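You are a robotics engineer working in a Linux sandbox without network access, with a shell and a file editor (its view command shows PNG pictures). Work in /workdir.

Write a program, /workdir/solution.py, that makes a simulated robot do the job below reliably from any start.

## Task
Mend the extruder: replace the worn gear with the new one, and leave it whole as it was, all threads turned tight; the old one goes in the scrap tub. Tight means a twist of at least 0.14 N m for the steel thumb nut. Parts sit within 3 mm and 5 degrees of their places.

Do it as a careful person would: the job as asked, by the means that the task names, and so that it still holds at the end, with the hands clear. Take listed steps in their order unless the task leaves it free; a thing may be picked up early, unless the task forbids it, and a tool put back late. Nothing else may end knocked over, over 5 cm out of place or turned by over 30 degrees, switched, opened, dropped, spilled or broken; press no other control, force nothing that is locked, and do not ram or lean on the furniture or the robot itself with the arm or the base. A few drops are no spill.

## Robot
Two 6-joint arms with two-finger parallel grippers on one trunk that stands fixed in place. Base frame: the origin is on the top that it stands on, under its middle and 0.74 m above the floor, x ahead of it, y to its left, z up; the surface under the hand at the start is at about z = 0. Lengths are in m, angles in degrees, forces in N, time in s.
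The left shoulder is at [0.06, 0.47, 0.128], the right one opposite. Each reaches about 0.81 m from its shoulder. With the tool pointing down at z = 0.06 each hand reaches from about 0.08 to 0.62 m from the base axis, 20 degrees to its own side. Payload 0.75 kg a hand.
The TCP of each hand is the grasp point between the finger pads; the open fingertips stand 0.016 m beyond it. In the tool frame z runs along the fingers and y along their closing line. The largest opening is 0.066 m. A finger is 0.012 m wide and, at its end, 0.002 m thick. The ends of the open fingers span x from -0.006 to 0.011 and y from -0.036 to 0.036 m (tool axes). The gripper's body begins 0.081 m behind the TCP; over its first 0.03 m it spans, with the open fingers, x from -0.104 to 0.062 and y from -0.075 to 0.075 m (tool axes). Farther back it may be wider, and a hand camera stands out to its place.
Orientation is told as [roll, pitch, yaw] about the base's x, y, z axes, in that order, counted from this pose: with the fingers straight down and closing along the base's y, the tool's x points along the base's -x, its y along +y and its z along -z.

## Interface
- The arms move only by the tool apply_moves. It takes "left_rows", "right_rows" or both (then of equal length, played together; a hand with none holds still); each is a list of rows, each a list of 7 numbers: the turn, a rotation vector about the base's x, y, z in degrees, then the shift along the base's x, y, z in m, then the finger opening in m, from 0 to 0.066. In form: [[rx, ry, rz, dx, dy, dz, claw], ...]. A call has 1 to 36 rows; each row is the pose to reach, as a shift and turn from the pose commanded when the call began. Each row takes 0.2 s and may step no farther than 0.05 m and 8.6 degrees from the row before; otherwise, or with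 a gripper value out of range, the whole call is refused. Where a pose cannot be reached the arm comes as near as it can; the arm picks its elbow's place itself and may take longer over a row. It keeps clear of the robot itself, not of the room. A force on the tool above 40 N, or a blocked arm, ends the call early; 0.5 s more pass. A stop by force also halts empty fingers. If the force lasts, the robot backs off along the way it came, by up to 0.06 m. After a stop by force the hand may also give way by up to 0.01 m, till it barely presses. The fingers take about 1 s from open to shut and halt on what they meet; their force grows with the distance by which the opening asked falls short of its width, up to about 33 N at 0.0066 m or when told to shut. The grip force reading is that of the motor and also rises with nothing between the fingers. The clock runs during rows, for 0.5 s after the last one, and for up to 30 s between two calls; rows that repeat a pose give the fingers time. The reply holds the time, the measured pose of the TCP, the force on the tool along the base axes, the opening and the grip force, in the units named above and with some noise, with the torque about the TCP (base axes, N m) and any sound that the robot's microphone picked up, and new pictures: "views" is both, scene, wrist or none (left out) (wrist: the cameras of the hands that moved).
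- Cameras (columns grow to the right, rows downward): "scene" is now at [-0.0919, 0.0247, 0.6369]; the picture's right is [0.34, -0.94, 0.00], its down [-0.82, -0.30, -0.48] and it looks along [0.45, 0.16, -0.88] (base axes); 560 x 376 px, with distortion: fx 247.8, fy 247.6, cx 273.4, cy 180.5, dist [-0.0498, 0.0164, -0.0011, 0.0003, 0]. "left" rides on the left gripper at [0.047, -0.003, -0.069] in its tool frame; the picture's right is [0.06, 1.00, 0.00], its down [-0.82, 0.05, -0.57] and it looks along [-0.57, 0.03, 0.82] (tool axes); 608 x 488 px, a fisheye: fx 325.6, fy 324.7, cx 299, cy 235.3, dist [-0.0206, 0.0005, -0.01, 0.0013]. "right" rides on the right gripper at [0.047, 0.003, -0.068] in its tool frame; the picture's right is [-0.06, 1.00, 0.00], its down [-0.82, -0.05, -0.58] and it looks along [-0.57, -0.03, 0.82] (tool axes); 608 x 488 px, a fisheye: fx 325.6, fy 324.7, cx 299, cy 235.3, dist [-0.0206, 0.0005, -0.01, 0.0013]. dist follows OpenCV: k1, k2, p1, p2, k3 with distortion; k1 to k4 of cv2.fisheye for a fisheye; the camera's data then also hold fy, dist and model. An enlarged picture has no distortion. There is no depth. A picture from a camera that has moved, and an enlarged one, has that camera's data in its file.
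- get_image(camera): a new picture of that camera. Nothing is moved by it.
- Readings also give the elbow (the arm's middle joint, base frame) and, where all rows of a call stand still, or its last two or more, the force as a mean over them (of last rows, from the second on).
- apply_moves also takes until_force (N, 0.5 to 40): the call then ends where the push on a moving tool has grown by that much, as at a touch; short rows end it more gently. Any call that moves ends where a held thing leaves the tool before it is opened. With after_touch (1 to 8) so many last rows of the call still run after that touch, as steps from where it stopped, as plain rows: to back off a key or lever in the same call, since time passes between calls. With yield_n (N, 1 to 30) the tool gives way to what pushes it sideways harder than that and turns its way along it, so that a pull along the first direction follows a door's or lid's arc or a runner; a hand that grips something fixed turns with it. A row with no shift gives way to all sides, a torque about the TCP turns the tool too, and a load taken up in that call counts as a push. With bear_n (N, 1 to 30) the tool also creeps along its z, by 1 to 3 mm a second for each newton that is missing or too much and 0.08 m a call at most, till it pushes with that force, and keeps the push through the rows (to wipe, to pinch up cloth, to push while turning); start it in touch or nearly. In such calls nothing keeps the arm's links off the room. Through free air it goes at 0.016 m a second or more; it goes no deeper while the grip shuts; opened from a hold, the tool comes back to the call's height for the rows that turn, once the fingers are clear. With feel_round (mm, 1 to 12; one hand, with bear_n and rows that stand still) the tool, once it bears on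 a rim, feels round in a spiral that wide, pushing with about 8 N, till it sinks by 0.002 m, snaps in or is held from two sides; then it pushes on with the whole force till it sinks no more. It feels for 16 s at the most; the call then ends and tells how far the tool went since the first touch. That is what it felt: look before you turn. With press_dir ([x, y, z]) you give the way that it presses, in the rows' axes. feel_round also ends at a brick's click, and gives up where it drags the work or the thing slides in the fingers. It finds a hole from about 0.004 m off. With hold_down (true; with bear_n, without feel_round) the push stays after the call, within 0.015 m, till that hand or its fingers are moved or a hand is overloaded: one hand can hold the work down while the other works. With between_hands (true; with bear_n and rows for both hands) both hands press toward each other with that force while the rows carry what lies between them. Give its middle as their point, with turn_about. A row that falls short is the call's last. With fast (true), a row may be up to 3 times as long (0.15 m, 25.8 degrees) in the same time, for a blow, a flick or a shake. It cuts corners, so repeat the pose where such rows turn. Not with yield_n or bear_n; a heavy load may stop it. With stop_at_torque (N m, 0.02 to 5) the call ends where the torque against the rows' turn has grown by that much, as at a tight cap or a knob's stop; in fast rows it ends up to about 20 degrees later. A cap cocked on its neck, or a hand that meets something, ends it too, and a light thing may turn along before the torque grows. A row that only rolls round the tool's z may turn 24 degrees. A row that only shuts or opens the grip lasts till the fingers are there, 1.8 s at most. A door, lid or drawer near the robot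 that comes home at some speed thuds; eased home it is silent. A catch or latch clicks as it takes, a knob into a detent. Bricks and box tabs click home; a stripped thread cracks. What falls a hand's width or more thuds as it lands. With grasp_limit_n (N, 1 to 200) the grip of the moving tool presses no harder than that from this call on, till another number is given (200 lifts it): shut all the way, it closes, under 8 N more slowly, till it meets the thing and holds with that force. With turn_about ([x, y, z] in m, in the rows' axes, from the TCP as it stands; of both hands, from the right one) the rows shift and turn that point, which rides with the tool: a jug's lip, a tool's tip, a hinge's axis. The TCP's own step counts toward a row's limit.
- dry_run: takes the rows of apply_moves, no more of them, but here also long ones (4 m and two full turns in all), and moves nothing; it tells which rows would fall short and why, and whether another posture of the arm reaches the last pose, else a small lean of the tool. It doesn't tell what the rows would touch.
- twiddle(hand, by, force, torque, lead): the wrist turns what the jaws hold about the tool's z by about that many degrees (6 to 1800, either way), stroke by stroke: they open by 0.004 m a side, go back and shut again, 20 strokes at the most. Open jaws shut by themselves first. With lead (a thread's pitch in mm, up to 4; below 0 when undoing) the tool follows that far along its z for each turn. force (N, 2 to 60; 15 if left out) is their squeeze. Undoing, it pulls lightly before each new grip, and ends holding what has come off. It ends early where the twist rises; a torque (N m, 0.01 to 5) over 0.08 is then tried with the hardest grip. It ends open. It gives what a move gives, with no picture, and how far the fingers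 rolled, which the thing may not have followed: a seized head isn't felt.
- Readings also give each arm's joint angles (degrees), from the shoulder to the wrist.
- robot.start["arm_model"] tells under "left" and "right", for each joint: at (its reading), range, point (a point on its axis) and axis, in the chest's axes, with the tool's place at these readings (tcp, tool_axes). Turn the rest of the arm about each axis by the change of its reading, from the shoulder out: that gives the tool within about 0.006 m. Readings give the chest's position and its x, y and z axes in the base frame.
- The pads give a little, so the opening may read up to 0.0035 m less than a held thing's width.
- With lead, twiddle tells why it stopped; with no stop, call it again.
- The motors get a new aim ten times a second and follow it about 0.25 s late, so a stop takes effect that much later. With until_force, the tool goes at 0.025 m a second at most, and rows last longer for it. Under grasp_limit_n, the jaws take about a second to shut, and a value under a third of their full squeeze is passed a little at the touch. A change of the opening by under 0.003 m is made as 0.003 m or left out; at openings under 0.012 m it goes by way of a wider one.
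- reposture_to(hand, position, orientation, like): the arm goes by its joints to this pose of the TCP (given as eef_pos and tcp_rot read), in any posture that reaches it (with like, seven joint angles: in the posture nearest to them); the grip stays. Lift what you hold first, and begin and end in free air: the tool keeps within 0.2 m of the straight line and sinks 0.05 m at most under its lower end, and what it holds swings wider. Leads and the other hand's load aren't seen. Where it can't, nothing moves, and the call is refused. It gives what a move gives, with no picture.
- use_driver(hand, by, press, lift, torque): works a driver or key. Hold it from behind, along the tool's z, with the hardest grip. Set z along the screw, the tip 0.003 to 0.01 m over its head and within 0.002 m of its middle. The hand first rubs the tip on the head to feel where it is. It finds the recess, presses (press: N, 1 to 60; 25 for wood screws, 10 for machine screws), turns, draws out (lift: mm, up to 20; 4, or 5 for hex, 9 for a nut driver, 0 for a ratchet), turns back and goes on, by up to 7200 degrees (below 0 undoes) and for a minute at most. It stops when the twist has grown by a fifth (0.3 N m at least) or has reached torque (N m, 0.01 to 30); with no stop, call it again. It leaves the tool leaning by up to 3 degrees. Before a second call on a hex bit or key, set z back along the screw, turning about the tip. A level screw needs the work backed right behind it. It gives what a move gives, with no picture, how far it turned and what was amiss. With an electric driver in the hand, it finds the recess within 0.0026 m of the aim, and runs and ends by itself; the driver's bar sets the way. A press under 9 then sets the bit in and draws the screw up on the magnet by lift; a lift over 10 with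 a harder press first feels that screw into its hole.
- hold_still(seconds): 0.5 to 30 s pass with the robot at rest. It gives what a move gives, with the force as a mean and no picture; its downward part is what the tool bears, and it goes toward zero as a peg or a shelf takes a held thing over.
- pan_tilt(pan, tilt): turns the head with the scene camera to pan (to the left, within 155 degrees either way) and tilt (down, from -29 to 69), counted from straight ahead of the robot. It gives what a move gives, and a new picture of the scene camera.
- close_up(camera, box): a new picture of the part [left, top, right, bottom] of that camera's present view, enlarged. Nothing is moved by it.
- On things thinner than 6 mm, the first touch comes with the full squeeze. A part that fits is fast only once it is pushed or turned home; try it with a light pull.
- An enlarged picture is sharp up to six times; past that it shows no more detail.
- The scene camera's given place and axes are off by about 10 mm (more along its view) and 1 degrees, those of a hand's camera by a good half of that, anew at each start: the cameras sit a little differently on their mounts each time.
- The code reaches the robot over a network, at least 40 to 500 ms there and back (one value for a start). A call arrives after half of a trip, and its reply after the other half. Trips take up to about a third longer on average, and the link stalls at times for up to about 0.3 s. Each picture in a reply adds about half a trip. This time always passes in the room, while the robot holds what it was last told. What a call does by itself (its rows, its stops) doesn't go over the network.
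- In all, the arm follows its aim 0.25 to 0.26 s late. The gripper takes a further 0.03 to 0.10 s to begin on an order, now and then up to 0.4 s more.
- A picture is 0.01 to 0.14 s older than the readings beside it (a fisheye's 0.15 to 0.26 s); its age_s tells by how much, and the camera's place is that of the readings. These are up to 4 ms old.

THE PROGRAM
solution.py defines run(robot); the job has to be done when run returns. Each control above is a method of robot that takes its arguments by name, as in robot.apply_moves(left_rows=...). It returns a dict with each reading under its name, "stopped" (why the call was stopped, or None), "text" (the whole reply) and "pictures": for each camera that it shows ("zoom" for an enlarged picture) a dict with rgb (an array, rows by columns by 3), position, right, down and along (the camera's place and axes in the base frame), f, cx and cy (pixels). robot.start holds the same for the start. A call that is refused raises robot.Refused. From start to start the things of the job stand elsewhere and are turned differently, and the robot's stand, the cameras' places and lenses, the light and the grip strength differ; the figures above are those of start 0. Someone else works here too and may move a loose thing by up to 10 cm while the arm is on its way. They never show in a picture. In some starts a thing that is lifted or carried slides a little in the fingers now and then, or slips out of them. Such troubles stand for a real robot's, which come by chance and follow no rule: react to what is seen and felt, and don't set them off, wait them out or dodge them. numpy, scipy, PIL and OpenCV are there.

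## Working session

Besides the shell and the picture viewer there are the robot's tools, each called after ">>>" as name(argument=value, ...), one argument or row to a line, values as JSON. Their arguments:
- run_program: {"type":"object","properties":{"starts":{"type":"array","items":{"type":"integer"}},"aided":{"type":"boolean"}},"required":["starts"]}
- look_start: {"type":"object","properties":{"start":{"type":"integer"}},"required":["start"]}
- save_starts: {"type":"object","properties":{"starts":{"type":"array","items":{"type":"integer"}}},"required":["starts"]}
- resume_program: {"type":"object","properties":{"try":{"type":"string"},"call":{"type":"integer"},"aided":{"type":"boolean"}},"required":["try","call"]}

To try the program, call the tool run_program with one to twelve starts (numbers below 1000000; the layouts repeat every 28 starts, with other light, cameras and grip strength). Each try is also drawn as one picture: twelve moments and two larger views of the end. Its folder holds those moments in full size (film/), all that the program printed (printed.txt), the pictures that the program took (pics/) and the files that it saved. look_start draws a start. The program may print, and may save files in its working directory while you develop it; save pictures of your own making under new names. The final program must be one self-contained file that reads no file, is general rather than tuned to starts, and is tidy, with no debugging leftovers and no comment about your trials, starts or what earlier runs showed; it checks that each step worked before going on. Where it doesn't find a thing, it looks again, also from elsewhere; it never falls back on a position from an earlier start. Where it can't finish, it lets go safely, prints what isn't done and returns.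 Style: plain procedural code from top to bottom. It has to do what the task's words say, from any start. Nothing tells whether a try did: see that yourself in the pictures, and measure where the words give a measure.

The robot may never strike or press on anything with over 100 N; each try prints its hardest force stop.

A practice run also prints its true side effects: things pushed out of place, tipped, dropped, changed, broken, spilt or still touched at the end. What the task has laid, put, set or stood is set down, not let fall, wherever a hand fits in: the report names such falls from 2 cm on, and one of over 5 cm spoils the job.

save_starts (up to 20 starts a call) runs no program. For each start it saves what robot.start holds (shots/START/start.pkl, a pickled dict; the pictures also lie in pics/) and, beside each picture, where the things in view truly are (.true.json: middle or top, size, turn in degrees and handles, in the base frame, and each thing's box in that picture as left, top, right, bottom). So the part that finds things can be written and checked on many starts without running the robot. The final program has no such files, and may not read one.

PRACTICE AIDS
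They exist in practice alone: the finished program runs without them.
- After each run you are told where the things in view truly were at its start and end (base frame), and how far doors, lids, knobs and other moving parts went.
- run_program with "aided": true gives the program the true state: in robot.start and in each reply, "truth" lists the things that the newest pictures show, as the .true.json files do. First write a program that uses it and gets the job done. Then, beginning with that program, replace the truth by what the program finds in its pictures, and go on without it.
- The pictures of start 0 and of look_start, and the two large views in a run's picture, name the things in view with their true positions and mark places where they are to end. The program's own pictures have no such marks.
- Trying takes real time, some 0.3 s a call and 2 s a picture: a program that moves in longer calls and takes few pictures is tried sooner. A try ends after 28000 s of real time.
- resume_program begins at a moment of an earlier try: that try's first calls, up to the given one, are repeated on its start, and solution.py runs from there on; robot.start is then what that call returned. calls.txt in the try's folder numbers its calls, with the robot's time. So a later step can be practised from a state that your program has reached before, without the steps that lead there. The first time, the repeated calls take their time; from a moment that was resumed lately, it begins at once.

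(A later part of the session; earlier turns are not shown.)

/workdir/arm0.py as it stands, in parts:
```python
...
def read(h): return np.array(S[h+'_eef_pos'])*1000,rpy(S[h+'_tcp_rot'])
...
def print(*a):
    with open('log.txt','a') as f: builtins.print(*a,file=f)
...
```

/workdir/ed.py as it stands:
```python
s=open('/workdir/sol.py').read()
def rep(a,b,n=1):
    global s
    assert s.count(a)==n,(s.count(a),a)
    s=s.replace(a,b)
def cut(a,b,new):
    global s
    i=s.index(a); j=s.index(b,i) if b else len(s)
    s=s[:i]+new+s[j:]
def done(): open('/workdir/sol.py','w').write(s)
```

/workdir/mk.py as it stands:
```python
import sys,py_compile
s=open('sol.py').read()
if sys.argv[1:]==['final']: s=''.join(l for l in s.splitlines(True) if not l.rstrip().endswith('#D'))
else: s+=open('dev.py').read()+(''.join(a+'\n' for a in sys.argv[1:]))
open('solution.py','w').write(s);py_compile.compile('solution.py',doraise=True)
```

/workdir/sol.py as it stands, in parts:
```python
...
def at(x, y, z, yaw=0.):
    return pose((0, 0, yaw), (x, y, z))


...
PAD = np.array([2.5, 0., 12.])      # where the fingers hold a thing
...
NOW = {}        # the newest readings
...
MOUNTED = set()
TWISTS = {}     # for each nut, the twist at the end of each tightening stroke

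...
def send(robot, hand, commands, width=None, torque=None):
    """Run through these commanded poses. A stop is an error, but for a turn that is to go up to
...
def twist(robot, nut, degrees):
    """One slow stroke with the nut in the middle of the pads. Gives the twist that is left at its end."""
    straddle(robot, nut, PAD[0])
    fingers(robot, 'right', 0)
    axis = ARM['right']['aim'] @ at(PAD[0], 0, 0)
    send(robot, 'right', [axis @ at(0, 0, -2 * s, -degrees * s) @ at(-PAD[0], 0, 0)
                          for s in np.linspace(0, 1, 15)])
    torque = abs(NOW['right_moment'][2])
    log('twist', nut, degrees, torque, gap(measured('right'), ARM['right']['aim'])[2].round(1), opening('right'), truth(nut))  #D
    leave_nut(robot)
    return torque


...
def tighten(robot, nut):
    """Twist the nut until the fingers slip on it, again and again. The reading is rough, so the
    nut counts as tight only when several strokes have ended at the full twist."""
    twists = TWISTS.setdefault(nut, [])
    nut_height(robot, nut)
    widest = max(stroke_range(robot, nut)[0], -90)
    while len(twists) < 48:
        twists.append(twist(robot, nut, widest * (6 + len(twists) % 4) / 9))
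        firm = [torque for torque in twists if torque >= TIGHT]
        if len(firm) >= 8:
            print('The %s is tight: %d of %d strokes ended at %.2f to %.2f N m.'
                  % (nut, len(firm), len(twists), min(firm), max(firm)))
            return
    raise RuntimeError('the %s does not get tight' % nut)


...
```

```bash
cd /workdir && python3 sm.py 055; grep -v "  fit" runs/055_start206/log.txt | sed -n '/screw_on right/,$p' | grep -E "twist|STAGE" | sed 's/(95 //g; s/ t0)//g; s/twist//; s/ 101 / /g' | cut -c1-90
```

```text
== 055_start206 1341 2197 END real 1506 grip ['21.1'] past ['17>32 n26', '27>40 n45']
  thread 0 0 0 0 0 seat 9.5 0.6 -1.1 0.6 -0.7 -0.5 put -1.0 -0.1 0.1 -0.5 0.3 maxF 17.4
== 055_start207 887 1438 END real 1077 grip ['27.4'] past ['20>28 n8', '23>33 n12']
  thread 0 0 0 0 0 seat 0.8 -0.6 1.2 -0.7 -0.5 put 0.1 1.5 3.1 1.4 2.2 maxF 16.8
   555 882 TROUBLE screw_on left nut RuntimeError('the left nut has been moved') T(69 -274 6 y163.0 t0) (95 -174 101 y-173.0 t0)
== 055_start208 881 1436 END real 1058 grip ['25.1'] past ['30>36 n10', '20>66 n9']
  thread 0 0 0 0 0 seat 0.7 0.5 0.5 -1.1 -0.5 put 0.2 0.9 0.1 0.9 0.2 maxF 19.8
== 055_start209 980 1615 END real 1115 grip ['27.1'] past ['24>37 n16', '21>30 n9']
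  thread 0 0 0 0 0 seat 0.2 0.8 0.4 -0.7 -1.5 put 0.4 -0.1 0.7 0.2 2.7 maxF 17.5
   339 537 TROUBLE mount new gear RuntimeError('the new gear has been moved') T(201 -427 14 y21.0 t0)
== 055_start210 887 1573 END real 1137 grip ['32.5'] past ['45>52 n10', '29>38 n10']
  thread 0 0 0 0 0 seat 0.3 0.3 -0.1 -0.9 -0.5 put -0.1 0.3 0.7 0.5 1.8 maxF 19.9
   428 725   TEXT ['heard: thud', 'stopped in row 10 (right hand): the held thing left the tool']
   428 728 TROUBLE mount bridge RuntimeError('stopped in row 10 (right hand): the held thing left the tool') T(25 -229 5 y-75.0 t0)
== 055_start211 990 1594 END real 1130 grip ['21.8'] past ['21>50 n12', '22>28 n11']
  thread 0 0 0 0 0 seat 0.3 -1.6 -0.1 -0.5 -0.8 put -0.5 -0.8 0.1 0.7 -1.0 maxF 18.8
   448 695   TEXT ['stopped in row 8 (right hand): the held thing left the tool']
   448 698 TROUBLE mount bridge RuntimeError('stopped in row 8 (right hand): the held thing left the tool') T(30 -97 5 y-91.0 t0)
   483 738 TROUBLE mount bridge RuntimeError('the fingers met something on the way to the bridge') T(30 -97 5 y-91.0 t0)
== 055_start212 903 1572 END real 1143 grip ['22.7'] past ['21>30 n10', '20>28 n9']
  thread 0 0 0 0 0 seat -0.1 -0.6 0.2 -0.5 -0.8 put 0.3 1.8 1.3 1.3 2.0 maxF 18.8
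   399 643 TROUBLE mount bearing RuntimeError('the bearing has been moved') T(57 -156 4 y-91.0 t0)
== 055_start213 1089 1598 END real 1166 grip ['26.2'] past ['25>34 n13', '22>34 n16']
  thread 0 0 0 0 0 seat 0.1 0.2 0.4 -0.8 -1.6 put -0.1 0.2 0.2 -0.1 3.3 maxF 17.2
== 055_start214 856 1336 END real 995 grip ['32.5'] past ['25>32 n8', '25>33 n9']
  thread 0 0 0 0 0 seat 0.5 1.0 0.3 -0.9 -0.6 put 0.3 -0.9 -0.7 -0.3 0.7 maxF 19.0
== 055_start215 926 1522 END real 1122 grip ['27.8'] past ['26>36 n11', '20>35 n15']
  thread 0 0 0 0 0 seat 8.8 0.4 0.2 0.3 0.1 -0.2 put 0.4 -1.7 -0.5 1.4 3.1 maxF 18.5
== 055_start216 867 1378 END real 1046 grip ['33.4'] past ['33>40 n9', '26>35 n9']
  thread 0 0 0 0 0 seat 0.9 0.8 0.8 -0.4 -0.3 put 1.2 1.0 0.2 0.7 0.3 maxF 18.8
   546 845 TROUBLE screw_on left nut RuntimeError('the left nut is not where it was') T(-61 -322 6 y-166.0 t0) (95 -174 101 y179.0 t0)
== 055_start217 835 1258 END real 935 grip ['33.6'] past ['29>39 n9', '28>37 n8']
  thread 0 0 0 0 0 seat 0.3 0.7 0.7 -0.8 0.1 put 0.8 1.6 0.4 1.0 0.6 maxF 20.3
464 691 ==== STAGE screw_on right nut real 549
548 835 ==== STAGE screw_on left nut real 653
630 974 ==== STAGE tighten right nut real 751
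657 995  right nut -60.0 0.2 -1.7 17.0 T-66 y-167.0 -174 y-177.0
667 1013  right nut -70.0 0.12 -1.0 17.0 T-66 y-167.0 -174 y-178.0
678 1036  right nut -80.0 0.09 -0.9 16.8 T-66 y-167.0 -174 y-179.0
688 1053  right nut -90.0 0.14 -1.3 16.8 T-66 y-167.0 -174 y180.0
698 1070  right nut -60.0 0.13 -1.4 16.8 T-66 y-167.0 -174 y179.0
708 1087  right nut -70.0 0.1 -1.1 17.0 T-66 y-167.0 -174 y178.0
717 1103  right nut -80.0 0.07 -1.0 16.8 T-66 y-167.0 -174 y177.0
726 1120  right nut -90.0 0.12 -1.0 16.6 T-66 y-167.0 -174 y177.0
735 1136  right nut -60.0 0.16 -1.4 16.8 T-66 y-167.0 -174 y176.0
744 1152  right nut -70.0 0.14 -1.4 17.0 T-66 y-167.0 -174 y175.0
753 1169  right nut -80.0 0.04 -0.8 17.0 T-66 y-167.0 -174 y175.0
762 1185  right nut -90.0 0.12 -1.3 16.8 T-66 y-167.0 -174 y174.0
772 1202  right nut -60.0 0.11 -1.1 16.8 T-66 y-167.0 -174 y173.0
781 1218  right nut -70.0 0.12 -1.3 17.0 T-66 y-167.0 -174 y173.0
791 1235  right nut -80.0 0.1 -1.0 17.0 T-66 y-167.0 -174 y172.0
800 1252  right nut -90.0 0.06 -1.0 16.8 T-66 y-167.0 -174 y172.0
810 1269  right nut -60.0 0.12 -1.1 16.6 T-66 y-167.0 -174 y171.0
819 1285  right nut -70.0 0.11 -1.4 17.0 T-66 y-167.0 -174 y171.0
828 1301  right nut -80.0 0.05 -0.9 17.0 T-66 y-167.0 -174 y170.0
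837 1318  right nut -90.0 0.02 -0.9 16.8 T-66 y-167.0 -174 y170.0
847 1335  right nut -60.0 0.14 -1.0 16.6 T-66 y-167.0 -174 y170.0
857 1352  right nut -70.0 0.13 -1.1 16.8 T-66 y-167.0 -174 y169.0
867 1371  right nut -80.0 0.14 -1.1 17.0 T-66 y-167.0 -174 y169.0
877 1389  right nut -90.0 0.05 -1.0 16.8 T-66 y-167.0 -174 y169.0
886 1405  right nut -60.0 0.15 -1.3 16.6 T-66 y-167.0 -174 y168.0
896 1422  right nut -70.0 0.14 -1.6 16.8 T-66 y-167.0 -174 y168.0
899 1426 ==== STAGE tighten left nut real 1024
925 1448  left nut -60.0 0.09 -1.0 17.0 T-66 y-168.0 -174 y168.0
934 1464  left nut -70.0 0.12 -1.1 16.8 T-66 y-168.0 -174 y168.0
943 1480  left nut -80.0 0.09 -0.9 16.6 T-66 y-169.0 -174 y168.0
952 1496  left nut -90.0 0.11 -1.1 16.8 T-66 y-169.0 -174 y168.0
961 1513  left nut -60.0 0.07 -0.9 17.0 T-66 y-170.0 -174 y168.0
970 1529  left nut -70.0 0.09 -1.1 16.8 T-66 y-170.0 -174 y168.0
979 1545  left nut -80.0 0.11 -1.1 16.6 T-66 y-171.0 -174 y168.0
988 1561  left nut -90.0 0.07 -1.2 16.8 T-66 y-171.0 -174 y168.0
997 1578  left nut -60.0 0.13 -1.1 17.0 T-66 y-172.0 -174 y168.0
1006 1594  left nut -70.0 0.03 -0.8 16.8 T-66 y-172.0 -174 y168.0
1015 1610  left nut -80.0 0.1 -1.3 16.8 T-66 y-172.0 -174 y168.0
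1024 1626  left nut -90.0 0.07 -1.2 16.8 T-66 y-173.0 -174 y168.0
1033 1643  left nut -60.0 0.19 -1.3 17.0 T-66 y-173.0 -174 y168.0
1043 1660  left nut -70.0 0.09 -1.0 17.0 T-66 y-173.0 -174 y168.0
1052 1676  left nut -80.0 0.09 -0.8 16.8 T-66 y-174.0 -174 y168.0
1062 1695  left nut -90.0 0.14 -0.6 16.6 T-66 y-174.0 -174 y168.0
1071 1712  left nut -60.0 0.11 -1.0 17.0 T-66 y-175.0 -174 y168.0
1080 1728  left nut -70.0 0.07 -0.7 17.0 T-66 y-175.0 -174 y168.0
1091 1750  left nut -80.0 0.12 -0.8 16.8 T-66 y-175.0 -174 y168.0
1100 1766  left nut -90.0 0.13 -1.2 16.8 T-66 y-175.0 -174 y168.0
1109 1783  left nut -60.0 0.18 -1.4 17.0 T-66 y-176.0 -174 y168.0
1118 1799  left nut -70.0 0.08 -0.7 16.8 T-66 y-176.0 -174 y168.0
1127 1815  left nut -80.0 0.06 -1.1 16.8 T-66 y-176.0 -174 y168.0
1136 1831  left nut -90.0 0.11 -1.0 16.8 T-66 y-177.0 -174 y168.0
1145 1847  left nut -60.0 0.12 -1.6 16.8 T-66 y-177.0 -174 y168.0
1154 1863  left nut -70.0 0.05 -0.9 17.0 T-66 y-177.0 -174 y168.0
1163 1880  left nut -80.0 0.11 -1.0 16.8 T-66 y-178.0 -174 y168.0
1173 1899  left nut -90.0 0.16 -1.3 16.8 T-66 y-178.0 -174 y168.0
1183 1918  left nut -60.0 0.18 -1.0 17.0 T-66 y-178.0 -174 y168.0
1192 1934  left nut -70.0 0.1 -0.9 17.0 T-66 y-178.0 -174 y168.0
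1201 1950  left nut -80.0 0.09 -1.1 16.8 T-66 y-179.0 -174 y168.0
1210 1966  left nut -90.0 0.1 -1.2 16.8 T-66 y-179.0 -174 y168.0
1219 1983  left nut -60.0 0.14 -1.3 17.0 T-66 y-179.0 -174 y168.0
1228 1999  left nut -70.0 0.09 -1.2 17.0 T-66 y-179.0 -174 y168.0
1239 2021  left nut -80.0 0.07 -0.9 16.8 T-66 y-179.0 -174 y168.0
1248 2037  left nut -90.0 0.09 -1.3 16.6 T-66 y-180.0 -174 y168.0
1257 2054  left nut -60.0 0.18 -1.5 16.8 T-66 y-180.0 -174 y168.0
1266 2070  left nut -70.0 0.11 -0.9 17.0 T-66 y180.0 -174 y168.0
1275 2086  left nut -80.0 0.08 -0.9 16.8 T-66 y180.0 -174 y168.0
1284 2102  left nut -90.0 0.08 -1.4 16.8 T-66 y180.0 -174 y168.0
1294 2120  left nut -60.0 0.13 -1.4 16.8 T-66 y179.0 -174 y168.0
1303 2136  left nut -70.0 0.11 -1.0 17.0 T-66 y179.0 -174 y168.0
1312 2152  left nut -80.0 0.07 -0.8 16.8 T-66 y179.0 -174 y168.0
1321 2168  left nut -90.0 0.12 -1.3 16.6 T-66 y179.0 -174 y168.0
1330 2185  left nut -60.0 0.15 -1.4 16.8 T-66 y179.0 -174 y168.0
1333 2189 ==== STAGE recheck worn gear real 1497
1341 2197 ==== STAGE withdraw hands real 1506
```

```bash
cd /workdir && for s in 211 208 207; do echo == $s; grep -v "  fit" runs/055_start$s/log.txt | sed -n '/tighten right/,$p' | grep -E "twist|STAGE" | sed 's/(95 //g; s/ t0)//g; s/twist//; s/ 101 / /g' | cut -c1-90; done
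```

```text
== 211
715 1147 ==== STAGE tighten right nut real 863
742 1169  right nut -60.0 0.12 -0.8 16.6 T-66 y-179.0 -174 y170.0
753 1188  right nut -70.0 0.16 -1.4 16.9 T-66 y-179.0 -174 y169.0
762 1204  right nut -80.0 0.14 -1.2 16.9 T-66 y-179.0 -174 y168.0
774 1228  right nut -90.0 0.19 -1.3 16.6 T-66 y-179.0 -174 y142.0
784 1247  right nut -60.0 0.17 -1.2 16.9 T-66 y-179.0 -174 y142.0
793 1262  right nut -70.0 0.09 -1.3 16.9 T-66 y-179.0 -174 y142.0
803 1279  right nut -80.0 0.11 -1.0 16.6 T-66 y-179.0 -174 y142.0
813 1298  right nut -90.0 0.14 -1.0 16.6 T-66 y-179.0 -174 y141.0
823 1318  right nut -60.0 0.15 -1.2 16.9 T-66 y-179.0 -174 y141.0
835 1342  right nut -70.0 0.12 -0.8 16.9 T-66 y-179.0 -174 y141.0
845 1359  right nut -80.0 0.19 -1.3 16.6 T-66 y-179.0 -174 y141.0
854 1375  right nut -90.0 0.14 -1.2 16.6 T-66 y-179.0 -174 y141.0
857 1379 ==== STAGE tighten left nut real 1005
877 1399  left nut -40.0 0.17 -1.4 16.9 T-66 y-180.0 -174 y141.0
888 1420  left nut -46.666666666666664 0.15 -1.1 16.6 T-66 y179.0 -174 y141.0
897 1435  left nut -53.333333333333336 0.08 -0.9 16.6 T-66 y179.0 -174 y141.0
906 1451  left nut -60.0 0.14 -1.6 16.9 T-66 y178.0 -174 y141.0
916 1470  left nut -40.0 0.13 -1.0 16.9 T-66 y177.0 -174 y141.0
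926 1486  left nut -46.666666666666664 0.17 -1.2 16.6 T-66 y177.0 -174 y141.0
935 1501  left nut -53.333333333333336 0.17 -1.4 16.6 T-66 y176.0 -174 y141.0
945 1519  left nut -60.0 0.15 -0.8 16.9 T-66 y176.0 -174 y141.0
955 1536  left nut -40.0 0.1 -1.0 16.9 T-66 y175.0 -174 y141.0
968 1562  left nut -46.666666666666664 0.15 -1.0 16.6 T-66 y175.0 -174 y141.0
979 1583  left nut -53.333333333333336 0.17 -1.4 16.6 T-66 y174.0 -174 y141.0
982 1586 ==== STAGE recheck worn gear real 1121
990 1594 ==== STAGE withdraw hands real 1130
== 208
631 1020 ==== STAGE tighten right nut real 801
659 1045  right nut -60.0 0.16 -1.3 16.9 T34 y162.0 -74 y-179.0
669 1064  right nut -70.0 0.16 -0.9 16.9 T34 y162.0 -74 y-179.0
680 1086  right nut -80.0 0.2 -0.9 16.9 T34 y162.0 -74 y180.0
691 1109  right nut -90.0 0.18 -1.0 16.6 T34 y162.0 -74 y179.0
701 1128  right nut -60.0 0.13 -1.3 16.9 T34 y162.0 -74 y178.0
713 1154  right nut -70.0 0.15 -1.0 16.9 T34 y162.0 -74 y177.0
723 1173  right nut -80.0 0.11 -0.8 16.9 T34 y162.0 -74 y177.0
733 1192  right nut -90.0 0.17 -1.1 16.6 T34 y162.0 -74 y176.0
745 1218  right nut -60.0 0.16 -1.2 16.9 T34 y162.0 -74 y176.0
755 1237  right nut -70.0 0.19 -1.2 16.9 T34 y162.0 -74 y175.0
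758 1241 ==== STAGE tighten left nut real 929
785 1265  left nut -60.0 0.19 -1.0 16.6 T34 y159.0 -74 y175.0
794 1281  left nut -70.0 0.08 -0.9 16.6 T34 y151.0 -74 y175.0
806 1304  left nut -80.0 0.16 -1.4 16.9 T34 y113.0 -74 y175.0
816 1324  left nut -90.0 0.17 -0.9 16.9 T34 y113.0 -74 y175.0
827 1344  left nut -60.0 0.18 -1.4 16.6 T34 y113.0 -74 y175.0
839 1366  left nut -70.0 0.14 -1.1 16.6 T34 y113.0 -74 y175.0
850 1386  left nut -80.0 0.18 -1.0 16.9 T34 y113.0 -74 y175.0
859 1402  left nut -90.0 0.17 -1.0 16.9 T34 y113.0 -74 y175.0
870 1423  left nut -60.0 0.19 -1.2 16.6 T34 y113.0 -74 y175.0
873 1427 ==== STAGE recheck worn gear real 1049
881 1436 ==== STAGE withdraw hands real 1058
== 207
648 1053 ==== STAGE tighten right nut real 830
674 1072  right nut -60.0 0.24 -1.2 16.6 T-66 y114.0 -174 y171.0
684 1091  right nut -70.0 0.21 -1.5 16.9 T-66 y114.0 -174 y170.0
694 1110  right nut -80.0 0.18 -0.9 16.9 T-66 y114.0 -174 y168.0
703 1127  right nut -90.0 0.14 -0.7 16.8 T-66 y114.0 -174 y167.0
713 1147  right nut -60.0 0.14 -1.3 16.6 T-66 y114.0 -174 y166.0
723 1166  right nut -70.0 0.19 -1.1 16.6 T-66 y114.0 -174 y165.0
733 1183  right nut -80.0 0.26 -1.6 16.9 T-66 y114.0 -174 y164.0
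742 1199  right nut -90.0 0.2 -0.6 16.8 T-66 y114.0 -174 y163.0
745 1203 ==== STAGE tighten left nut real 920
771 1224  left nut -60.0 0.18 -1.6 16.6 T-66 y113.0 -174 y163.0
781 1243  left nut -70.0 0.12 -1.2 16.6 T-66 y112.0 -174 y163.0
793 1269  left nut -80.0 0.2 -1.6 16.6 T-66 y111.0 -174 y163.0
802 1286  left nut -90.0 0.19 -1.7 16.9 T-66 y109.0 -174 y163.0
811 1302  left nut -60.0 0.18 -1.0 16.8 T-66 y108.0 -174 y163.0
820 1318  left nut -70.0 0.05 -1.5 16.6 T-66 y108.0 -174 y163.0
829 1336  left nut -80.0 0.12 -1.0 16.6 T-66 y107.0 -174 y163.0
838 1353  left nut -90.0 0.22 -1.5 16.8 T-66 y106.0 -174 y163.0
848 1372  left nut -60.0 0.15 -1.4 16.8 T-66 y105.0 -174 y163.0
858 1393  left nut -70.0 0.12 -1.1 16.6 T-66 y104.0 -174 y163.0
867 1409  left nut -80.0 0.18 -1.5 16.6 T-66 y104.0 -174 y163.0
876 1426  left nut -90.0 0.16 -1.5 16.8 T-66 y103.0 -174 y163.0
879 1429 ==== STAGE recheck worn gear real 1067
887 1438 ==== STAGE withdraw hands real 1077
```

```bash
cd /workdir && grep -v "  fit" runs/055_start211/log.txt | awk '$1>=430 && $1<=545' | cut -c1-200; ls runs/055_start211 | grep -E "k04[5-9]|k05[0-2]"
```

```text
430 665   approach [ 0.47 -0.02 -0.14 -1.65  0.51 -2.01]
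431 665 bearings right 298 0.81 change [ 0.05 -0.05  0.01  0.27 -0.14  0.26]
435 672 look bridge (-39.2 -250.6 0.4 y0.2 t0.3) T(-48 -257 5 y-89.0 t0)
436 676   approach [ 0.42  0.41 -0.1  -0.95  0.15 -2.23]
437 676 look bridge (-38.9 -250.6 0.3 y0.2 t0.1) T(-48 -257 5 y-89.0 t0)
438 679   approach [ 0.42  0.21 -0.28 -0.01 -0.74 -2.91]
439 680   lower [ -38.6 -247.9   29. ] [ 0.7  0.5 -0.2] [-0.6, 1.7, 4.8]
440 681   lower [ -39.1 -247.2   24.1] [ 1.2 -0.2 -0.3] [0.2, 0.7, 4.1]
441 682   lower [ -39.2 -246.7   20.2] [ 1.3 -0.7  0.1] [0.0, 0.2, 4.7]
442 683 gripped bridge 23.400000000000002 [-0.2 -0.3  0.2  0.1  1.6  0.5] 22.1
446 695   approach [ 0.55 -0.03  0.07 -0.05  0.99 -0.46]
447 695 in hand bridge [-1.45 -0.31 -0.22  0.35  0.3  -5.91] (104.1 -114.4 116.6 y-0.6 t2.0) T(95 -121 121 y-90.0 t2)
448 695   TEXT ['stopped in row 8 (right hand): the held thing left the tool; the commanded pose is now the measured one']
448 698 TROUBLE mount bridge RuntimeError('stopped in row 8 (right hand): the held thing left the tool; the commanded pose is now the measured one') T(30 -97 5 y-91.0 t0)
456 706 search seek_on_pin bridge None T(30 -97 5 y-91.0 t0)
461 712 tub (103.0 155.0 30.0 y-0.0 t0.0) T(95 150 4 y-90.0 tNone) (95 150 15 y-90.0 t0)
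461 712 leaflet (262.6 -192.3 0.0 y5.7 t0.0) 213 T(252 -195 142 y-84.0 t0)
462 712 search seek_from_head bridge (38.6 -90.6 0.0 y-0.9 t0.4) T(30 -97 5 y-91.0 t0)
463 712   dry right hand would fall short: row 10, 11 (row 10: the arm would meet the robot's body; short by 0.01 m and 0.0 degrees; another posture of the arm reaches the last pose)
464 712   dry right hand would fall short: row 10 (row 10: the arm would meet the robot's body; short by 0.007 m and 0.0 degrees; another posture of the arm reaches the last pose)
465 712   dry right hand would fall short: row 10, 11 (row 10: the arm would meet the robot's body; short by 0.011 m and 0.0 degrees; no clear posture reaches the last pose from here; it does with the
466 712   dry right hand would fall short: row 9, 10, 11 (row 9: the arm would meet the robot's body; short by 0.011 m and 0.0 degrees; no clear posture reaches the last pose from here; it does with t
467 712   dry right hand would fall short: row 8, 9, 10, 11 (row 8: the arm would meet the robot's body; short by 0.011 m and 0.0 degrees; no clear posture reaches the last pose from here; it does wit
468 712   dry right hand would fall short: row 9, 10, 11 (row 9: the arm would meet the robot's body; short by 0.011 m and 0.0 degrees; no clear posture reaches the last pose from here; it does with t
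469 712 choose right (38.6 -90.6 20.2 y89.1 t12.0) roll -5 cost 9.2 8
472 723   approach [ 0.51 -0.07 -0.13 -0.63  1.1  -1.81]
473 723 bearings right 283 0.85 change [-0.02 -0.76 -0.06 -0.23  0.02  0.42]
477 728 look bridge (39.1 -90.5 0.6 y-1.1 t0.3) T(30 -97 5 y-91.0 t0)
478 732   approach [ 0.4   0.15 -0.12 -0.51  1.32 -1.52]
479 732 look bridge (39.1 -90.3 0.5 y-1.2 t0.3) T(30 -97 5 y-91.0 t0)
480 735   approach [ 0.6   0.05 -0.12 -0.23 -0.09 -0.79]
481 736   lower [ 38.9 -88.8  31.5] [ 1.4 -1.2 -1.3] [0.4, 0.9, 8.5]
482 737   lower [ 36.6 -90.3  26.5] [ 3.7  0.3 -1.3] [-1.2, 2.9, 5.9]
483 738   lower [ 36.1 -90.1  25. ] [ 4.2  0.1 -4. ] [-3.2, -2.4, 18.8]
483 738 TROUBLE mount bridge RuntimeError('the fingers met something on the way to the bridge') T(30 -97 5 y-91.0 t0)
489 746   dry right hand would fall short: row 8, 9 (row 8: the arm would meet the robot's body; short by 0.009 m and 0.0 degrees; no clear posture reaches the last pose from here; it does with the to
490 746   dry right hand would fall short: row 8, 9, 10, 11 (row 8: the arm would meet the robot's body; short by 0.006 m and 0.0 degrees; no clear posture reaches the last pose from here; it does wit
491 746   dry right hand would fall short: row 5 (row 5: the arm would meet the robot's body; short by 0.008 m and 0.0 degrees; another posture of the arm reaches the last pose)
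492 746   dry right hand would fall short: row 7, 8, 9 (row 7: the arm would meet the robot's body; short by 0.008 m and 0.0 degrees; no clear posture reaches the last pose from here; it does with the
493 746   dry right hand would fall short: row 8, 9, 10, 11 (row 8: the arm would meet the robot's body; short by 0.01 m and 0.0 degrees; no clear posture reaches the last pose from here; it does with
494 746 choose right (39.2 -89.1 20.2 y88.8 t6.0) roll -5 cost 10.9 8
497 753   approach [ 0.43 -0.22 -0.22 -0.8   1.37 -1.9 ]
498 753 bearings right 313 0.84 change [-0.01  0.33  0.05  0.05  0.16 -0.22]
502 759 look bridge (38.7 -90.4 0.3 y-1.0 t0.2) T(30 -97 5 y-91.0 t0)
503 762   approach [ 0.38  0.02 -0.16 -0.27  0.76 -0.66]
504 762 look bridge (38.7 -90.1 0.2 y-1.1 t0.2) T(30 -97 5 y-91.0 t0)
505 766   approach [ 0.48 -0.08 -0.39 -0.03  0.71 -0.26]
506 766   lower [ 38.7 -89.5  29.3] [1.3 0.8 0.1] [-1.7, 1.4, 6.1]
507 768   lower [ 36.3 -89.5  24.3] [3.7 0.8 0.1] [-2.4, 1.6, 8.4]
508 769   lower [ 35.3 -89.7  21.6] [ 4.7  1.  -0.3] [-3.0, 1.5, 7.0]
509 770   lower [ 34.5 -89.8  20.6] [ 5.5  1.1 -0.8] [-2.8, 2.2, 7.5]
510 771 gripped bridge 23.400000000000002 [-0.6  0.1 -0.  -0.2 -1.3 -1.9] 22.1
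514 780   approach [ 0.22  0.11 -0.08 -0.99  0.72 -2.73]
515 780 in hand bridge [-15.56  -1.04  -1.79   0.06  -1.67  -1.04] (104.8 -115.9 123.7 y-2.2 t15.8) T(96 -121 128 y-92.0 t16)
517 785   approach [ 0.54 -0.19 -0.01 -1.53  1.25 -2.61]
518 788   approach [ 0.34 -0.19 -0.21  0.99 -0.01  2.08]
519 791   approach [ 0.33 -0.2   0.09  0.87 -0.31  1.18]
520 794   approach [ 0.64 -0.09 -0.08 -0.96  1.29 -1.  ]
521 797   approach [ 0.53 -0.19  0.09  0.67 -1.65 -0.81]
522 800   approach [ 0.44 -0.1  -0.18 -0.25  1.12  0.59]
523 803   approach [ 0.33 -0.01  0.16  0.2  -0.61  0.58]
524 806   approach [ 0.33 -0.01  0.16  0.2  -0.41 -1.32]
525 807   lower [ 103.4 -113.6  109.5] [1.1 1.1 0.7] [-0.3, 2.1, 4.6]
526 808   lower [ 103.6 -113.5  107.2] [1.  1.  1.5] [-0.1, 1.6, 4.1]
527 809   lower [ 103.6 -113.9  106.2] [0.9 1.4 1. ] [0.1, 2.0, 5.2]
528 810   lower [ 103.9 -113.2  103.7] [0.6 0.7 2. ] [-0.2, 1.3, 4.4]
529 811   lower [ 103.9 -113.4  101.9] [0.6 1.  2.3] [0.6, 1.4, 5.1]
529 811 thread bridge 0 True T(95 -121 107 y-90.0 t1)
530 812   lower [ 104.  -113.4   98.3] [0.5 0.9 1.9] [0.3, 1.3, 5.7]
531 814   lower [ 104.3 -113.4   94. ] [0.3 0.9 2.2] [0.6, 0.1, 4.9]
532 814   lower [ 104.3 -113.2   89.9] [0.3 0.7 2.3] [0.2, 0.9, 4.3]
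533 816   lower [ 104.2 -113.3   87.4] [0.4 0.9 1.6] [0.3, 1.2, 5.0]
534 817   lower [ 104.2 -113.4   86.2] [0.4 1.  1.3] [-0.2, 2.2, 4.9]
535 818   lower [ 104.  -113.6   85.1] [0.5 1.2 0.9] [-0.5, 1.5, 5.5]
536 819   lower [ 104.  -113.4   84.8] [ 0.5  1.  -0.3] [-1.2, 0.3, 7.6]
537 820   lower [ 104.  -112.5   84.9] [ 0.5  0.2 -1.8] [0.4, 1.9, 11.8]
538 821   lower [ 104.1 -112.4   84.9] [ 0.4  0.2 -3.3] [-0.6, 0.0, 13.8]
538 821 seat bridge -0.1 T(95 -119 90 y-90.0 t1)
542 825 bearings right 408 0.96 change [ 0.02 -0.91 -0.24 -0.64 -0.01 -0.07]
542 825 look bridge (103.7 -113.0 85.0 y-0.3 t0.0) T(95 -120 90 y-90.0 t0)
542 825 ==== STAGE screw_on right nut real 642
543 825 choose right (40.1 -239.7 19.6 y90.0 t0.0) roll -5 cost -14.9 8
k0456_right.pkl
k0460_scene.pkl
k0461_map.jpg
k0461_scene.pkl
k0462_scene.pkl
k0473_bearings.jpg
k0473_right.pkl
k0477_part.jpg
k0477_right.pkl
k0479_part.jpg
k0479_right.pkl
k0498_bearings.jpg
k0498_right.pkl
k0502_part.jpg
k0502_right.pkl
k0504_part.jpg
k0504_right.pkl
k0515_held.jpg
k0515_right.pkl
```

```bash
cd /workdir && cat > tmp/e.py <<'E'
exec(open('/workdir/ed.py').read())
rep('''    """One slow stroke with the nut in the middle of the pads. Gives the twist that is left at its end."""
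''','''    """One slow stroke with the nut in the middle of the pads. Gives the greatest twist that was read."""
''')
rep('''    send(robot, 'right', [axis @ at(0, 0, -2 * s, -degrees * s) @ at(-PAD[0], 0, 0)
                          for s in np.linspace(0, 1, 15)])
    torque = abs(NOW['right_moment'][2])
''','''    stroke = [axis @ at(0, 0, -2 * s, -degrees * s) @ at(-PAD[0], 0, 0) for s in np.linspace(0, 1, 15)]
    torque = 0.
    for stretch in (stroke[:9], stroke[9:11], stroke[11:13], stroke[13:]):
        send(robot, 'right', stretch)
        torque = max(torque, abs(NOW['right_moment'][2]))
''')
rep('''    nut counts as tight only when several strokes have ended at the full twist."""
''','''    nut counts as tight only when many strokes have reached the full twist."""
''')
rep('''            print('The %s is tight: %d of %d strokes ended at %.2f to %.2f N m.'
''','''            print('The %s is tight: %d of %d strokes reached %.2f to %.2f N m.'
''')
rep('''TWISTS = {}     # for each nut, the twist at the end of each tightening stroke''','''TWISTS = {}     # for each nut, the twist of each tightening stroke''')
rep("while len(twists) < 48:","while len(twists) < 40:")
done()
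E
python3 tmp/e.py; python3 mk.py
```

```text
(no output)
```

>>> run_program(
  starts=[206,188,218,219,220,221,222,223,224,225,226,227],
  aided=true,
)

```text
start 206: the program ran to its end; ended at 1320 s after 890 calls; force stops 0; side effects: none; picture: runs/056_start206/film.png
truly, at the start (base frame, m): new gear middle [0.011, -0.31, 0.014], turned -83.0 degrees; gear bridge middle [0.095, -0.12, 0.09], turned -90.0 degrees; steel thumb nut middle [0.095, -0.066, 0.101], turned -90.0 degrees; steel thumb nut middle [0.095, -0.174, 0.101], turned -90.0 degrees; worn gear middle [0.095, -0.128, 0.062], turned -90.0 degrees; scrap tub top [0.095, 0.15, 0.004], turned -90.0 degrees; leaflet middle [0.242, -0.138, 0.142], turned -89.0 degrees; gear holder middle [0.105, -0.31, 0.009], turned -90.0 degrees
truly, at the end (base frame, m): new gear middle [0.095, -0.128, 0.062], turned -91.0 degrees; gear bridge middle [0.095, -0.12, 0.09], turned -90.0 degrees; steel thumb nut middle [0.095, -0.066, 0.101], turned -175.0 degrees; steel thumb nut middle [0.095, -0.174, 0.101], turned 179.0 degrees; worn gear middle [0.093, 0.146, 0.018], turned -91.0 degrees; scrap tub top [0.095, 0.15, 0.004], turned -90.0 degrees; leaflet middle [0.242, -0.138, 0.142], turned -89.0 degrees; gear holder middle [0.105, -0.31, 0.009], turned -90.0 degrees; scrap tub middle [0.095, 0.15, 0.015], turned -90.0 degrees
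The right nut is tight: 8 of 9 strokes reached 0.14 to 0.20 N m.
The left nut is tight: 8 of 8 strokes reached 0.14 to 0.17 N m.
The gear is replaced.

start 188: the program ran to its end; ended at 1410 s after 937 calls; force stops 0; side effects: none; picture: runs/056_start188/film.png
truly, at the start (base frame, m): new gear middle [-0.002, -0.179, 0.014], turned 29.0 degrees; gear bridge middle [0.095, -0.12, 0.09], turned -90.0 degrees; steel thumb nut middle [0.095, -0.066, 0.101], turned -90.0 degrees; steel thumb nut middle [0.095, -0.174, 0.101], turned -90.0 degrees; worn gear middle [0.095, -0.128, 0.062], turned -90.0 degrees; scrap tub top [0.095, 0.15, 0.004], turned -90.0 degrees; leaflet middle [0.268, -0.114, 0.142], turned -91.0 degrees; gear holder middle [0.105, -0.31, 0.009], turned -90.0 degrees
truly, at the end (base frame, m): new gear middle [0.095, -0.128, 0.062], turned -18.0 degrees; gear bridge middle [0.095, -0.119, 0.09], turned -90.0 degrees; steel thumb nut middle [0.095, -0.066, 0.101], turned -14.0 degrees; steel thumb nut middle [0.095, -0.174, 0.101], turned 177.0 degrees; worn gear middle [0.096, 0.148, 0.018], turned -88.0 degrees; scrap tub top [0.095, 0.15, 0.004], turned -90.0 degrees; leaflet middle [0.268, -0.114, 0.142], turned -91.0 degrees; gear holder middle [0.105, -0.31, 0.009], turned -90.0 degrees; scrap tub middle [0.095, 0.15, 0.015], turned -90.0 degrees
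The right nut is tight: 8 of 10 strokes reached 0.14 to 0.26 N m.
The left nut is tight: 8 of 9 strokes reached 0.14 to 0.21 N m.
The gear is replaced.

start 218: the program ran to its end; ended at 1537 s after 1071 calls; force stops 0; side effects: none; picture: runs/056_start218/film.png
truly, at the start (base frame, m): new gear middle [0.056, -0.336, 0.014], turned -26.0 degrees; gear bridge middle [0.095, -0.02, 0.09], turned -90.0 degrees; steel thumb nut middle [0.095, 0.034, 0.101], turned -90.0 degrees; steel thumb nut middle [0.095, -0.074, 0.101], turned -90.0 degrees; worn gear middle [0.095, -0.028, 0.062], turned -90.0 degrees; scrap tub top [0.095, 0.25, 0.004], turned -90.0 degrees; leaflet middle [0.258, -0.073, 0.142], turned -91.0 degrees; gear holder middle [0.105, -0.21, 0.009], turned -90.0 degrees
truly, at the end (base frame, m): new gear middle [0.095, -0.028, 0.062], turned -39.0 degrees; gear bridge middle [0.095, -0.02, 0.09], turned -90.0 degrees; steel thumb nut middle [0.095, 0.034, 0.101], turned 155.0 degrees; steel thumb nut middle [0.095, -0.074, 0.101], turned -179.0 degrees; worn gear middle [0.103, 0.25, 0.018], turned -67.0 degrees; scrap tub top [0.095, 0.25, 0.004], turned -90.0 degrees; scrap tub middle [0.095, 0.25, 0.015], turned -90.0 degrees; leaflet middle [0.258, -0.073, 0.142], turned -91.0 degrees; gear holder middle [0.105, -0.21, 0.009], turned -90.0 degrees
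The right nut is tight: 8 of 8 strokes reached 0.21 to 0.24 N m.
The left nut is tight: 8 of 8 strokes reached 0.20 to 0.25 N m.
The gear is replaced.

start 219: the program ran to its end; ended at 1275 s after 889 calls; force stops 0; side effects: none; picture: runs/056_start219/film.png
truly, at the start (base frame, m): new gear middle [0.092, -0.267, 0.014], turned -57.0 degrees; gear bridge middle [0.095, -0.12, 0.09], turned -90.0 degrees; steel thumb nut middle [0.095, -0.066, 0.101], turned -90.0 degrees; steel thumb nut middle [0.095, -0.174, 0.101], turned -90.0 degrees; worn gear middle [0.095, -0.128, 0.062], turned -90.0 degrees; scrap tub top [0.095, 0.15, 0.004], turned -90.0 degrees; leaflet middle [0.249, -0.145, 0.142], turned -92.0 degrees; gear holder middle [0.105, -0.31, 0.009], turned -90.0 degrees
truly, at the end (base frame, m): new gear middle [0.095, -0.128, 0.062], turned -91.0 degrees; gear bridge middle [0.095, -0.12, 0.09], turned -90.0 degrees; steel thumb nut middle [0.095, -0.066, 0.101], turned 168.0 degrees; steel thumb nut middle [0.095, -0.174, 0.101], turned 162.0 degrees; worn gear middle [0.093, 0.148, 0.018], turned -92.0 degrees; scrap tub top [0.095, 0.15, 0.004], turned -90.0 degrees; leaflet middle [0.249, -0.145, 0.142], turned -92.0 degrees; gear holder middle [0.105, -0.31, 0.009], turned -90.0 degrees; scrap tub middle [0.095, 0.15, 0.015], turned -90.0 degrees
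The right nut is tight: 8 of 8 strokes reached 0.20 to 0.26 N m.
The left nut is tight: 8 of 8 strokes reached 0.20 to 0.24 N m.
The gear is replaced.

start 220: the program ran to its end; ended at 1405 s after 885 calls; force stops 0; side effects: none; picture: runs/056_start220/film.png
truly, at the start (base frame, m): new gear middle [0.013, -0.287, 0.019], turned -43.0 degrees; gear bridge middle [0.095, -0.12, 0.09], turned -90.0 degrees; steel thumb nut middle [0.095, -0.066, 0.101], turned -90.0 degrees; steel thumb nut middle [0.095, -0.174, 0.101], turned -90.0 degrees; worn gear middle [0.095, -0.128, 0.062], turned -90.0 degrees; scrap tub top [0.095, 0.15, 0.004], turned -90.0 degrees; leaflet middle [0.253, -0.174, 0.142], turned -88.0 degrees; gear holder middle [0.034, -0.258, 0.009], turned -84.0 degrees
truly, at the end (base frame, m): new gear middle [0.095, -0.128, 0.062], turned -60.0 degrees; gear bridge middle [0.095, -0.119, 0.09], turned -90.0 degrees; steel thumb nut middle [0.095, -0.066, 0.101], turned 159.0 degrees; steel thumb nut middle [0.095, -0.174, 0.101], turned 151.0 degrees; worn gear middle [0.096, 0.149, 0.018], turned -89.0 degrees; scrap tub top [0.095, 0.15, 0.004], turned -90.0 degrees; leaflet middle [0.253, -0.174, 0.142], turned -88.0 degrees; gear holder middle [0.034, -0.258, 0.009], turned -84.0 degrees; scrap tub middle [0.095, 0.15, 0.015], turned -90.0 degrees
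The right nut is tight: 8 of 8 strokes reached 0.25 to 0.31 N m.
The left nut is tight: 8 of 8 strokes reached 0.22 to 0.32 N m.
The gear is replaced.

start 221: the program ran to its end; ended at 1358 s after 891 calls; force stops 0; side effects: none; picture: runs/056_start221/film.png
truly, at the start (base frame, m): new gear middle [0.082, -0.163, 0.014], turned 135.0 degrees; gear bridge middle [0.095, -0.07, 0.09], turned -90.0 degrees; steel thumb nut middle [0.095, -0.016, 0.101], turned -90.0 degrees; steel thumb nut middle [0.095, -0.124, 0.101], turned -90.0 degrees; worn gear middle [0.095, -0.078, 0.062], turned -90.0 degrees; scrap tub top [0.095, 0.2, 0.004], turned -90.0 degrees; leaflet middle [0.243, -0.018, 0.142], turned -92.0 degrees; gear holder middle [0.105, -0.26, 0.009], turned -90.0 degrees
truly, at the end (base frame, m): new gear middle [0.095, -0.078, 0.062], turned 141.0 degrees; gear bridge middle [0.095, -0.069, 0.09], turned -90.0 degrees; steel thumb nut middle [0.095, -0.016, 0.101], turned 151.0 degrees; steel thumb nut middle [0.095, -0.124, 0.101], turned 171.0 degrees; worn gear middle [0.092, 0.199, 0.018], turned -92.0 degrees; scrap tub top [0.095, 0.2, 0.004], turned -90.0 degrees; gear holder middle [0.105, -0.26, 0.009], turned -90.0 degrees; scrap tub middle [0.095, 0.2, 0.015], turned -90.0 degrees; leaflet middle [0.243, -0.018, 0.142], turned -92.0 degrees
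The right nut is tight: 8 of 8 strokes reached 0.15 to 0.18 N m.
The left nut is tight: 8 of 8 strokes reached 0.16 to 0.21 N m.
The gear is replaced.

start 222: the program ran to its end; ended at 863 s after 690 calls; force stops 0; side effects: none; picture: runs/056_start222/film.png
truly, at the start (base frame, m): new gear middle [0.004, -0.242, 0.014], turned 92.0 degrees; gear bridge middle [0.095, -0.02, 0.09], turned -90.0 degrees; steel thumb nut middle [0.095, 0.034, 0.101], turned -90.0 degrees; steel thumb nut middle [0.095, -0.074, 0.101], turned -90.0 degrees; worn gear middle [0.095, -0.028, 0.062], turned -90.0 degrees; scrap tub top [0.095, 0.25, 0.004], turned -90.0 degrees; leaflet middle [0.239, 0.068, 0.142], turned -91.0 degrees; gear holder middle [0.105, -0.21, 0.009], turned -90.0 degrees
truly, at the end (base frame, m): new gear middle [0.004, -0.242, 0.014], turned 92.0 degrees; gear bearing middle [0.095, -0.028, 0.08], turned -90.0 degrees; gear bridge middle [0.138, -0.054, 0.011], turned -86.0 degrees; steel thumb nut middle [0.007, -0.192, 0.006], turned -150.0 degrees; steel thumb nut middle [0.048, -0.293, 0.006], turned -119.0 degrees; worn gear middle [0.095, -0.028, 0.062], turned -90.0 degrees; scrap tub top [0.095, 0.25, 0.004], turned -90.0 degrees; scrap tub middle [0.095, 0.25, 0.015], turned -90.0 degrees; leaflet middle [0.239, 0.068, 0.142], turned -91.0 degrees; gear holder middle [0.105, -0.21, 0.009], turned -90.0 degrees
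Gave up: the bridge was not found.
Not done: take off the bridge.
Not done: take off the bearing.
Not done: scrap the worn gear.
Not done: mount the new gear.
Not done: mount the bearing.
Not done: mount the bridge.
Not done: screw on the right nut.
Not done: screw on the left nut.
Not done: tighten the right nut.
Not done: tighten the left nut.
Not done: recheck the worn gear.

start 223: the program ran to its end; ended at 1440 s after 931 calls; force stops 0; side effects: none; picture: runs/056_start223/film.png
truly, at the start (base frame, m): new gear middle [0.14, -0.248, 0.014], turned 70.0 degrees; gear bridge middle [0.095, -0.12, 0.09], turned -90.0 degrees; steel thumb nut middle [0.095, -0.066, 0.101], turned -90.0 degrees; steel thumb nut middle [0.095, -0.174, 0.101], turned -90.0 degrees; worn gear middle [0.095, -0.128, 0.062], turned -90.0 degrees; scrap tub top [0.095, 0.15, 0.004], turned -90.0 degrees; leaflet middle [0.271, -0.139, 0.142], turned -90.0 degrees; gear holder middle [0.105, -0.31, 0.009], turned -90.0 degrees
truly, at the end (base frame, m): new gear middle [0.095, -0.128, 0.062], turned 70.0 degrees; gear bridge middle [0.095, -0.119, 0.09], turned -90.0 degrees; steel thumb nut middle [0.095, -0.066, 0.101], turned 166.0 degrees; steel thumb nut middle [0.095, -0.174, 0.101], turned 174.0 degrees; worn gear middle [0.092, 0.147, 0.018], turned -90.0 degrees; scrap tub top [0.095, 0.15, 0.004], turned -90.0 degrees; leaflet middle [0.271, -0.139, 0.142], turned -90.0 degrees; gear holder middle [0.105, -0.31, 0.009], turned -90.0 degrees; scrap tub middle [0.095, 0.15, 0.015], turned -90.0 degrees
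The right nut is tight: 8 of 8 strokes reached 0.16 to 0.22 N m.
The left nut is tight: 8 of 13 strokes reached 0.14 to 0.18 N m.
The gear is replaced.

start 224: the program ran to its end; ended at 1571 s after 900 calls; force stops 0; side effects: none; picture: runs/056_start224/film.png
truly, at the start (base frame, m): new gear middle [0.009, 0.126, 0.014], turned -104.0 degrees; gear bridge middle [0.095, -0.02, 0.09], turned -90.0 degrees; steel thumb nut middle [0.095, 0.034, 0.101], turned -90.0 degrees; steel thumb nut middle [0.095, -0.074, 0.101], turned -90.0 degrees; worn gear middle [0.095, -0.028, 0.062], turned -90.0 degrees; scrap tub top [0.095, 0.25, 0.004], turned -90.0 degrees; leaflet middle [0.265, -0.016, 0.142], turned -89.0 degrees; scrap tub middle [0.095, 0.25, 0.015], turned -90.0 degrees
truly, at the end (base frame, m): new gear middle [0.095, -0.028, 0.062], turned -111.0 degrees; gear bridge middle [0.095, -0.02, 0.09], turned -90.0 degrees; steel thumb nut middle [0.095, 0.034, 0.101], turned 158.0 degrees; steel thumb nut middle [0.095, -0.074, 0.101], turned 179.0 degrees; worn gear middle [0.096, 0.248, 0.018], turned -91.0 degrees; scrap tub top [0.095, 0.25, 0.004], turned -90.0 degrees; scrap tub middle [0.095, 0.25, 0.015], turned -90.0 degrees; gear holder middle [0.105, -0.21, 0.009], turned -90.0 degrees; leaflet middle [0.265, -0.016, 0.142], turned -89.0 degrees
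The right nut is tight: 8 of 8 strokes reached 0.17 to 0.23 N m.
The left nut is tight: 8 of 8 strokes reached 0.18 to 0.24 N m.
The gear is replaced.

start 225: the program ran to its end; ended at 1578 s after 892 calls; force stops 0; side effects: none; picture: runs/056_start225/film.png
truly, at the start (base frame, m): new gear middle [0.017, -0.305, 0.014], turned 126.0 degrees; gear bridge middle [0.095, -0.12, 0.09], turned -90.0 degrees; steel thumb nut middle [0.095, -0.066, 0.101], turned -90.0 degrees; steel thumb nut middle [0.095, -0.174, 0.101], turned -90.0 degrees; worn gear middle [0.095, -0.128, 0.062], turned -90.0 degrees; scrap tub top [0.095, 0.15, 0.004], turned -90.0 degrees; gear holder middle [0.105, -0.31, 0.009], turned -90.0 degrees; leaflet middle [0.253, -0.076, 0.142], turned -86.0 degrees
truly, at the end (base frame, m): new gear middle [0.095, -0.128, 0.062], turned 110.0 degrees; gear bridge middle [0.095, -0.119, 0.09], turned -90.0 degrees; steel thumb nut middle [0.095, -0.066, 0.101], turned 152.0 degrees; steel thumb nut middle [0.095, -0.174, 0.101], turned 157.0 degrees; worn gear middle [0.1, 0.145, 0.018], turned -91.0 degrees; scrap tub top [0.095, 0.15, 0.004], turned -90.0 degrees; gear holder middle [0.105, -0.31, 0.009], turned -90.0 degrees; leaflet middle [0.253, -0.076, 0.142], turned -86.0 degrees; scrap tub middle [0.095, 0.15, 0.015], turned -90.0 degrees
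The right nut is tight: 8 of 8 strokes reached 0.16 to 0.23 N m.
The left nut is tight: 8 of 8 strokes reached 0.17 to 0.21 N m.
The gear is replaced.

start 226: the program ran to its end; ended at 1517 s after 883 calls; force stops 0; side effects: none; picture: runs/056_start226/film.png
truly, at the start (base frame, m): new gear middle [0.014, -0.259, 0.014], turned 176.0 degrees; gear bridge middle [0.095, -0.02, 0.09], turned -90.0 degrees; steel thumb nut middle [0.095, 0.034, 0.101], turned -90.0 degrees; steel thumb nut middle [0.095, -0.074, 0.101], turned -90.0 degrees; worn gear middle [0.095, -0.028, 0.062], turned -90.0 degrees; scrap tub top [0.095, 0.25, 0.004], turned -90.0 degrees
truly, at the end (base frame, m): new gear middle [0.095, -0.028, 0.062], turned 162.0 degrees; gear bridge middle [0.095, -0.02, 0.09], turned -90.0 degrees; steel thumb nut middle [0.095, 0.034, 0.101], turned 158.0 degrees; steel thumb nut middle [0.095, -0.074, 0.101], turned 167.0 degrees; worn gear middle [0.1, 0.247, 0.018], turned -91.0 degrees; scrap tub top [0.095, 0.25, 0.004], turned -90.0 degrees; scrap tub middle [0.095, 0.25, 0.015], turned -90.0 degrees; gear holder middle [0.105, -0.21, 0.009], turned -90.0 degrees; leaflet middle [0.269, 0.014, 0.142], turned -89.0 degrees
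The right nut is tight: 8 of 8 strokes reached 0.20 to 0.24 N m.
The left nut is tight: 8 of 8 strokes reached 0.18 to 0.26 N m.
The gear is replaced.

start 227: the program ran to its end; ended at 1521 s after 902 calls; force stops 0; side effects: none; picture: runs/056_start227/film.png
truly, at the start (base frame, m): new gear middle [0.061, 0.115, 0.014], turned 78.0 degrees; gear bridge middle [0.095, -0.02, 0.09], turned -90.0 degrees; steel thumb nut middle [0.095, 0.034, 0.101], turned -90.0 degrees; steel thumb nut middle [0.095, -0.074, 0.101], turned -90.0 degrees; worn gear middle [0.095, -0.028, 0.062], turned -90.0 degrees; scrap tub top [0.095, 0.25, 0.004], turned -90.0 degrees; leaflet middle [0.258, 0.021, 0.142], turned -90.0 degrees; scrap tub middle [0.095, 0.25, 0.015], turned -90.0 degrees
truly, at the end (base frame, m): new gear middle [0.095, -0.028, 0.062], turned 88.0 degrees; gear bridge middle [0.095, -0.019, 0.09], turned -90.0 degrees; steel thumb nut middle [0.095, 0.034, 0.101], turned 149.0 degrees; steel thumb nut middle [0.095, -0.074, 0.101], turned 172.0 degrees; worn gear middle [0.094, 0.247, 0.018], turned -89.0 degrees; scrap tub top [0.095, 0.25, 0.004], turned -90.0 degrees; scrap tub middle [0.095, 0.25, 0.015], turned -90.0 degrees; gear holder middle [0.105, -0.21, 0.009], turned -90.0 degrees; leaflet middle [0.258, 0.021, 0.142], turned -90.0 degrees
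The right nut is tight: 8 of 8 strokes reached 0.17 to 0.29 N m.
The left nut is tight: 8 of 8 strokes reached 0.20 to 0.27 N m.
The gear is replaced.
```

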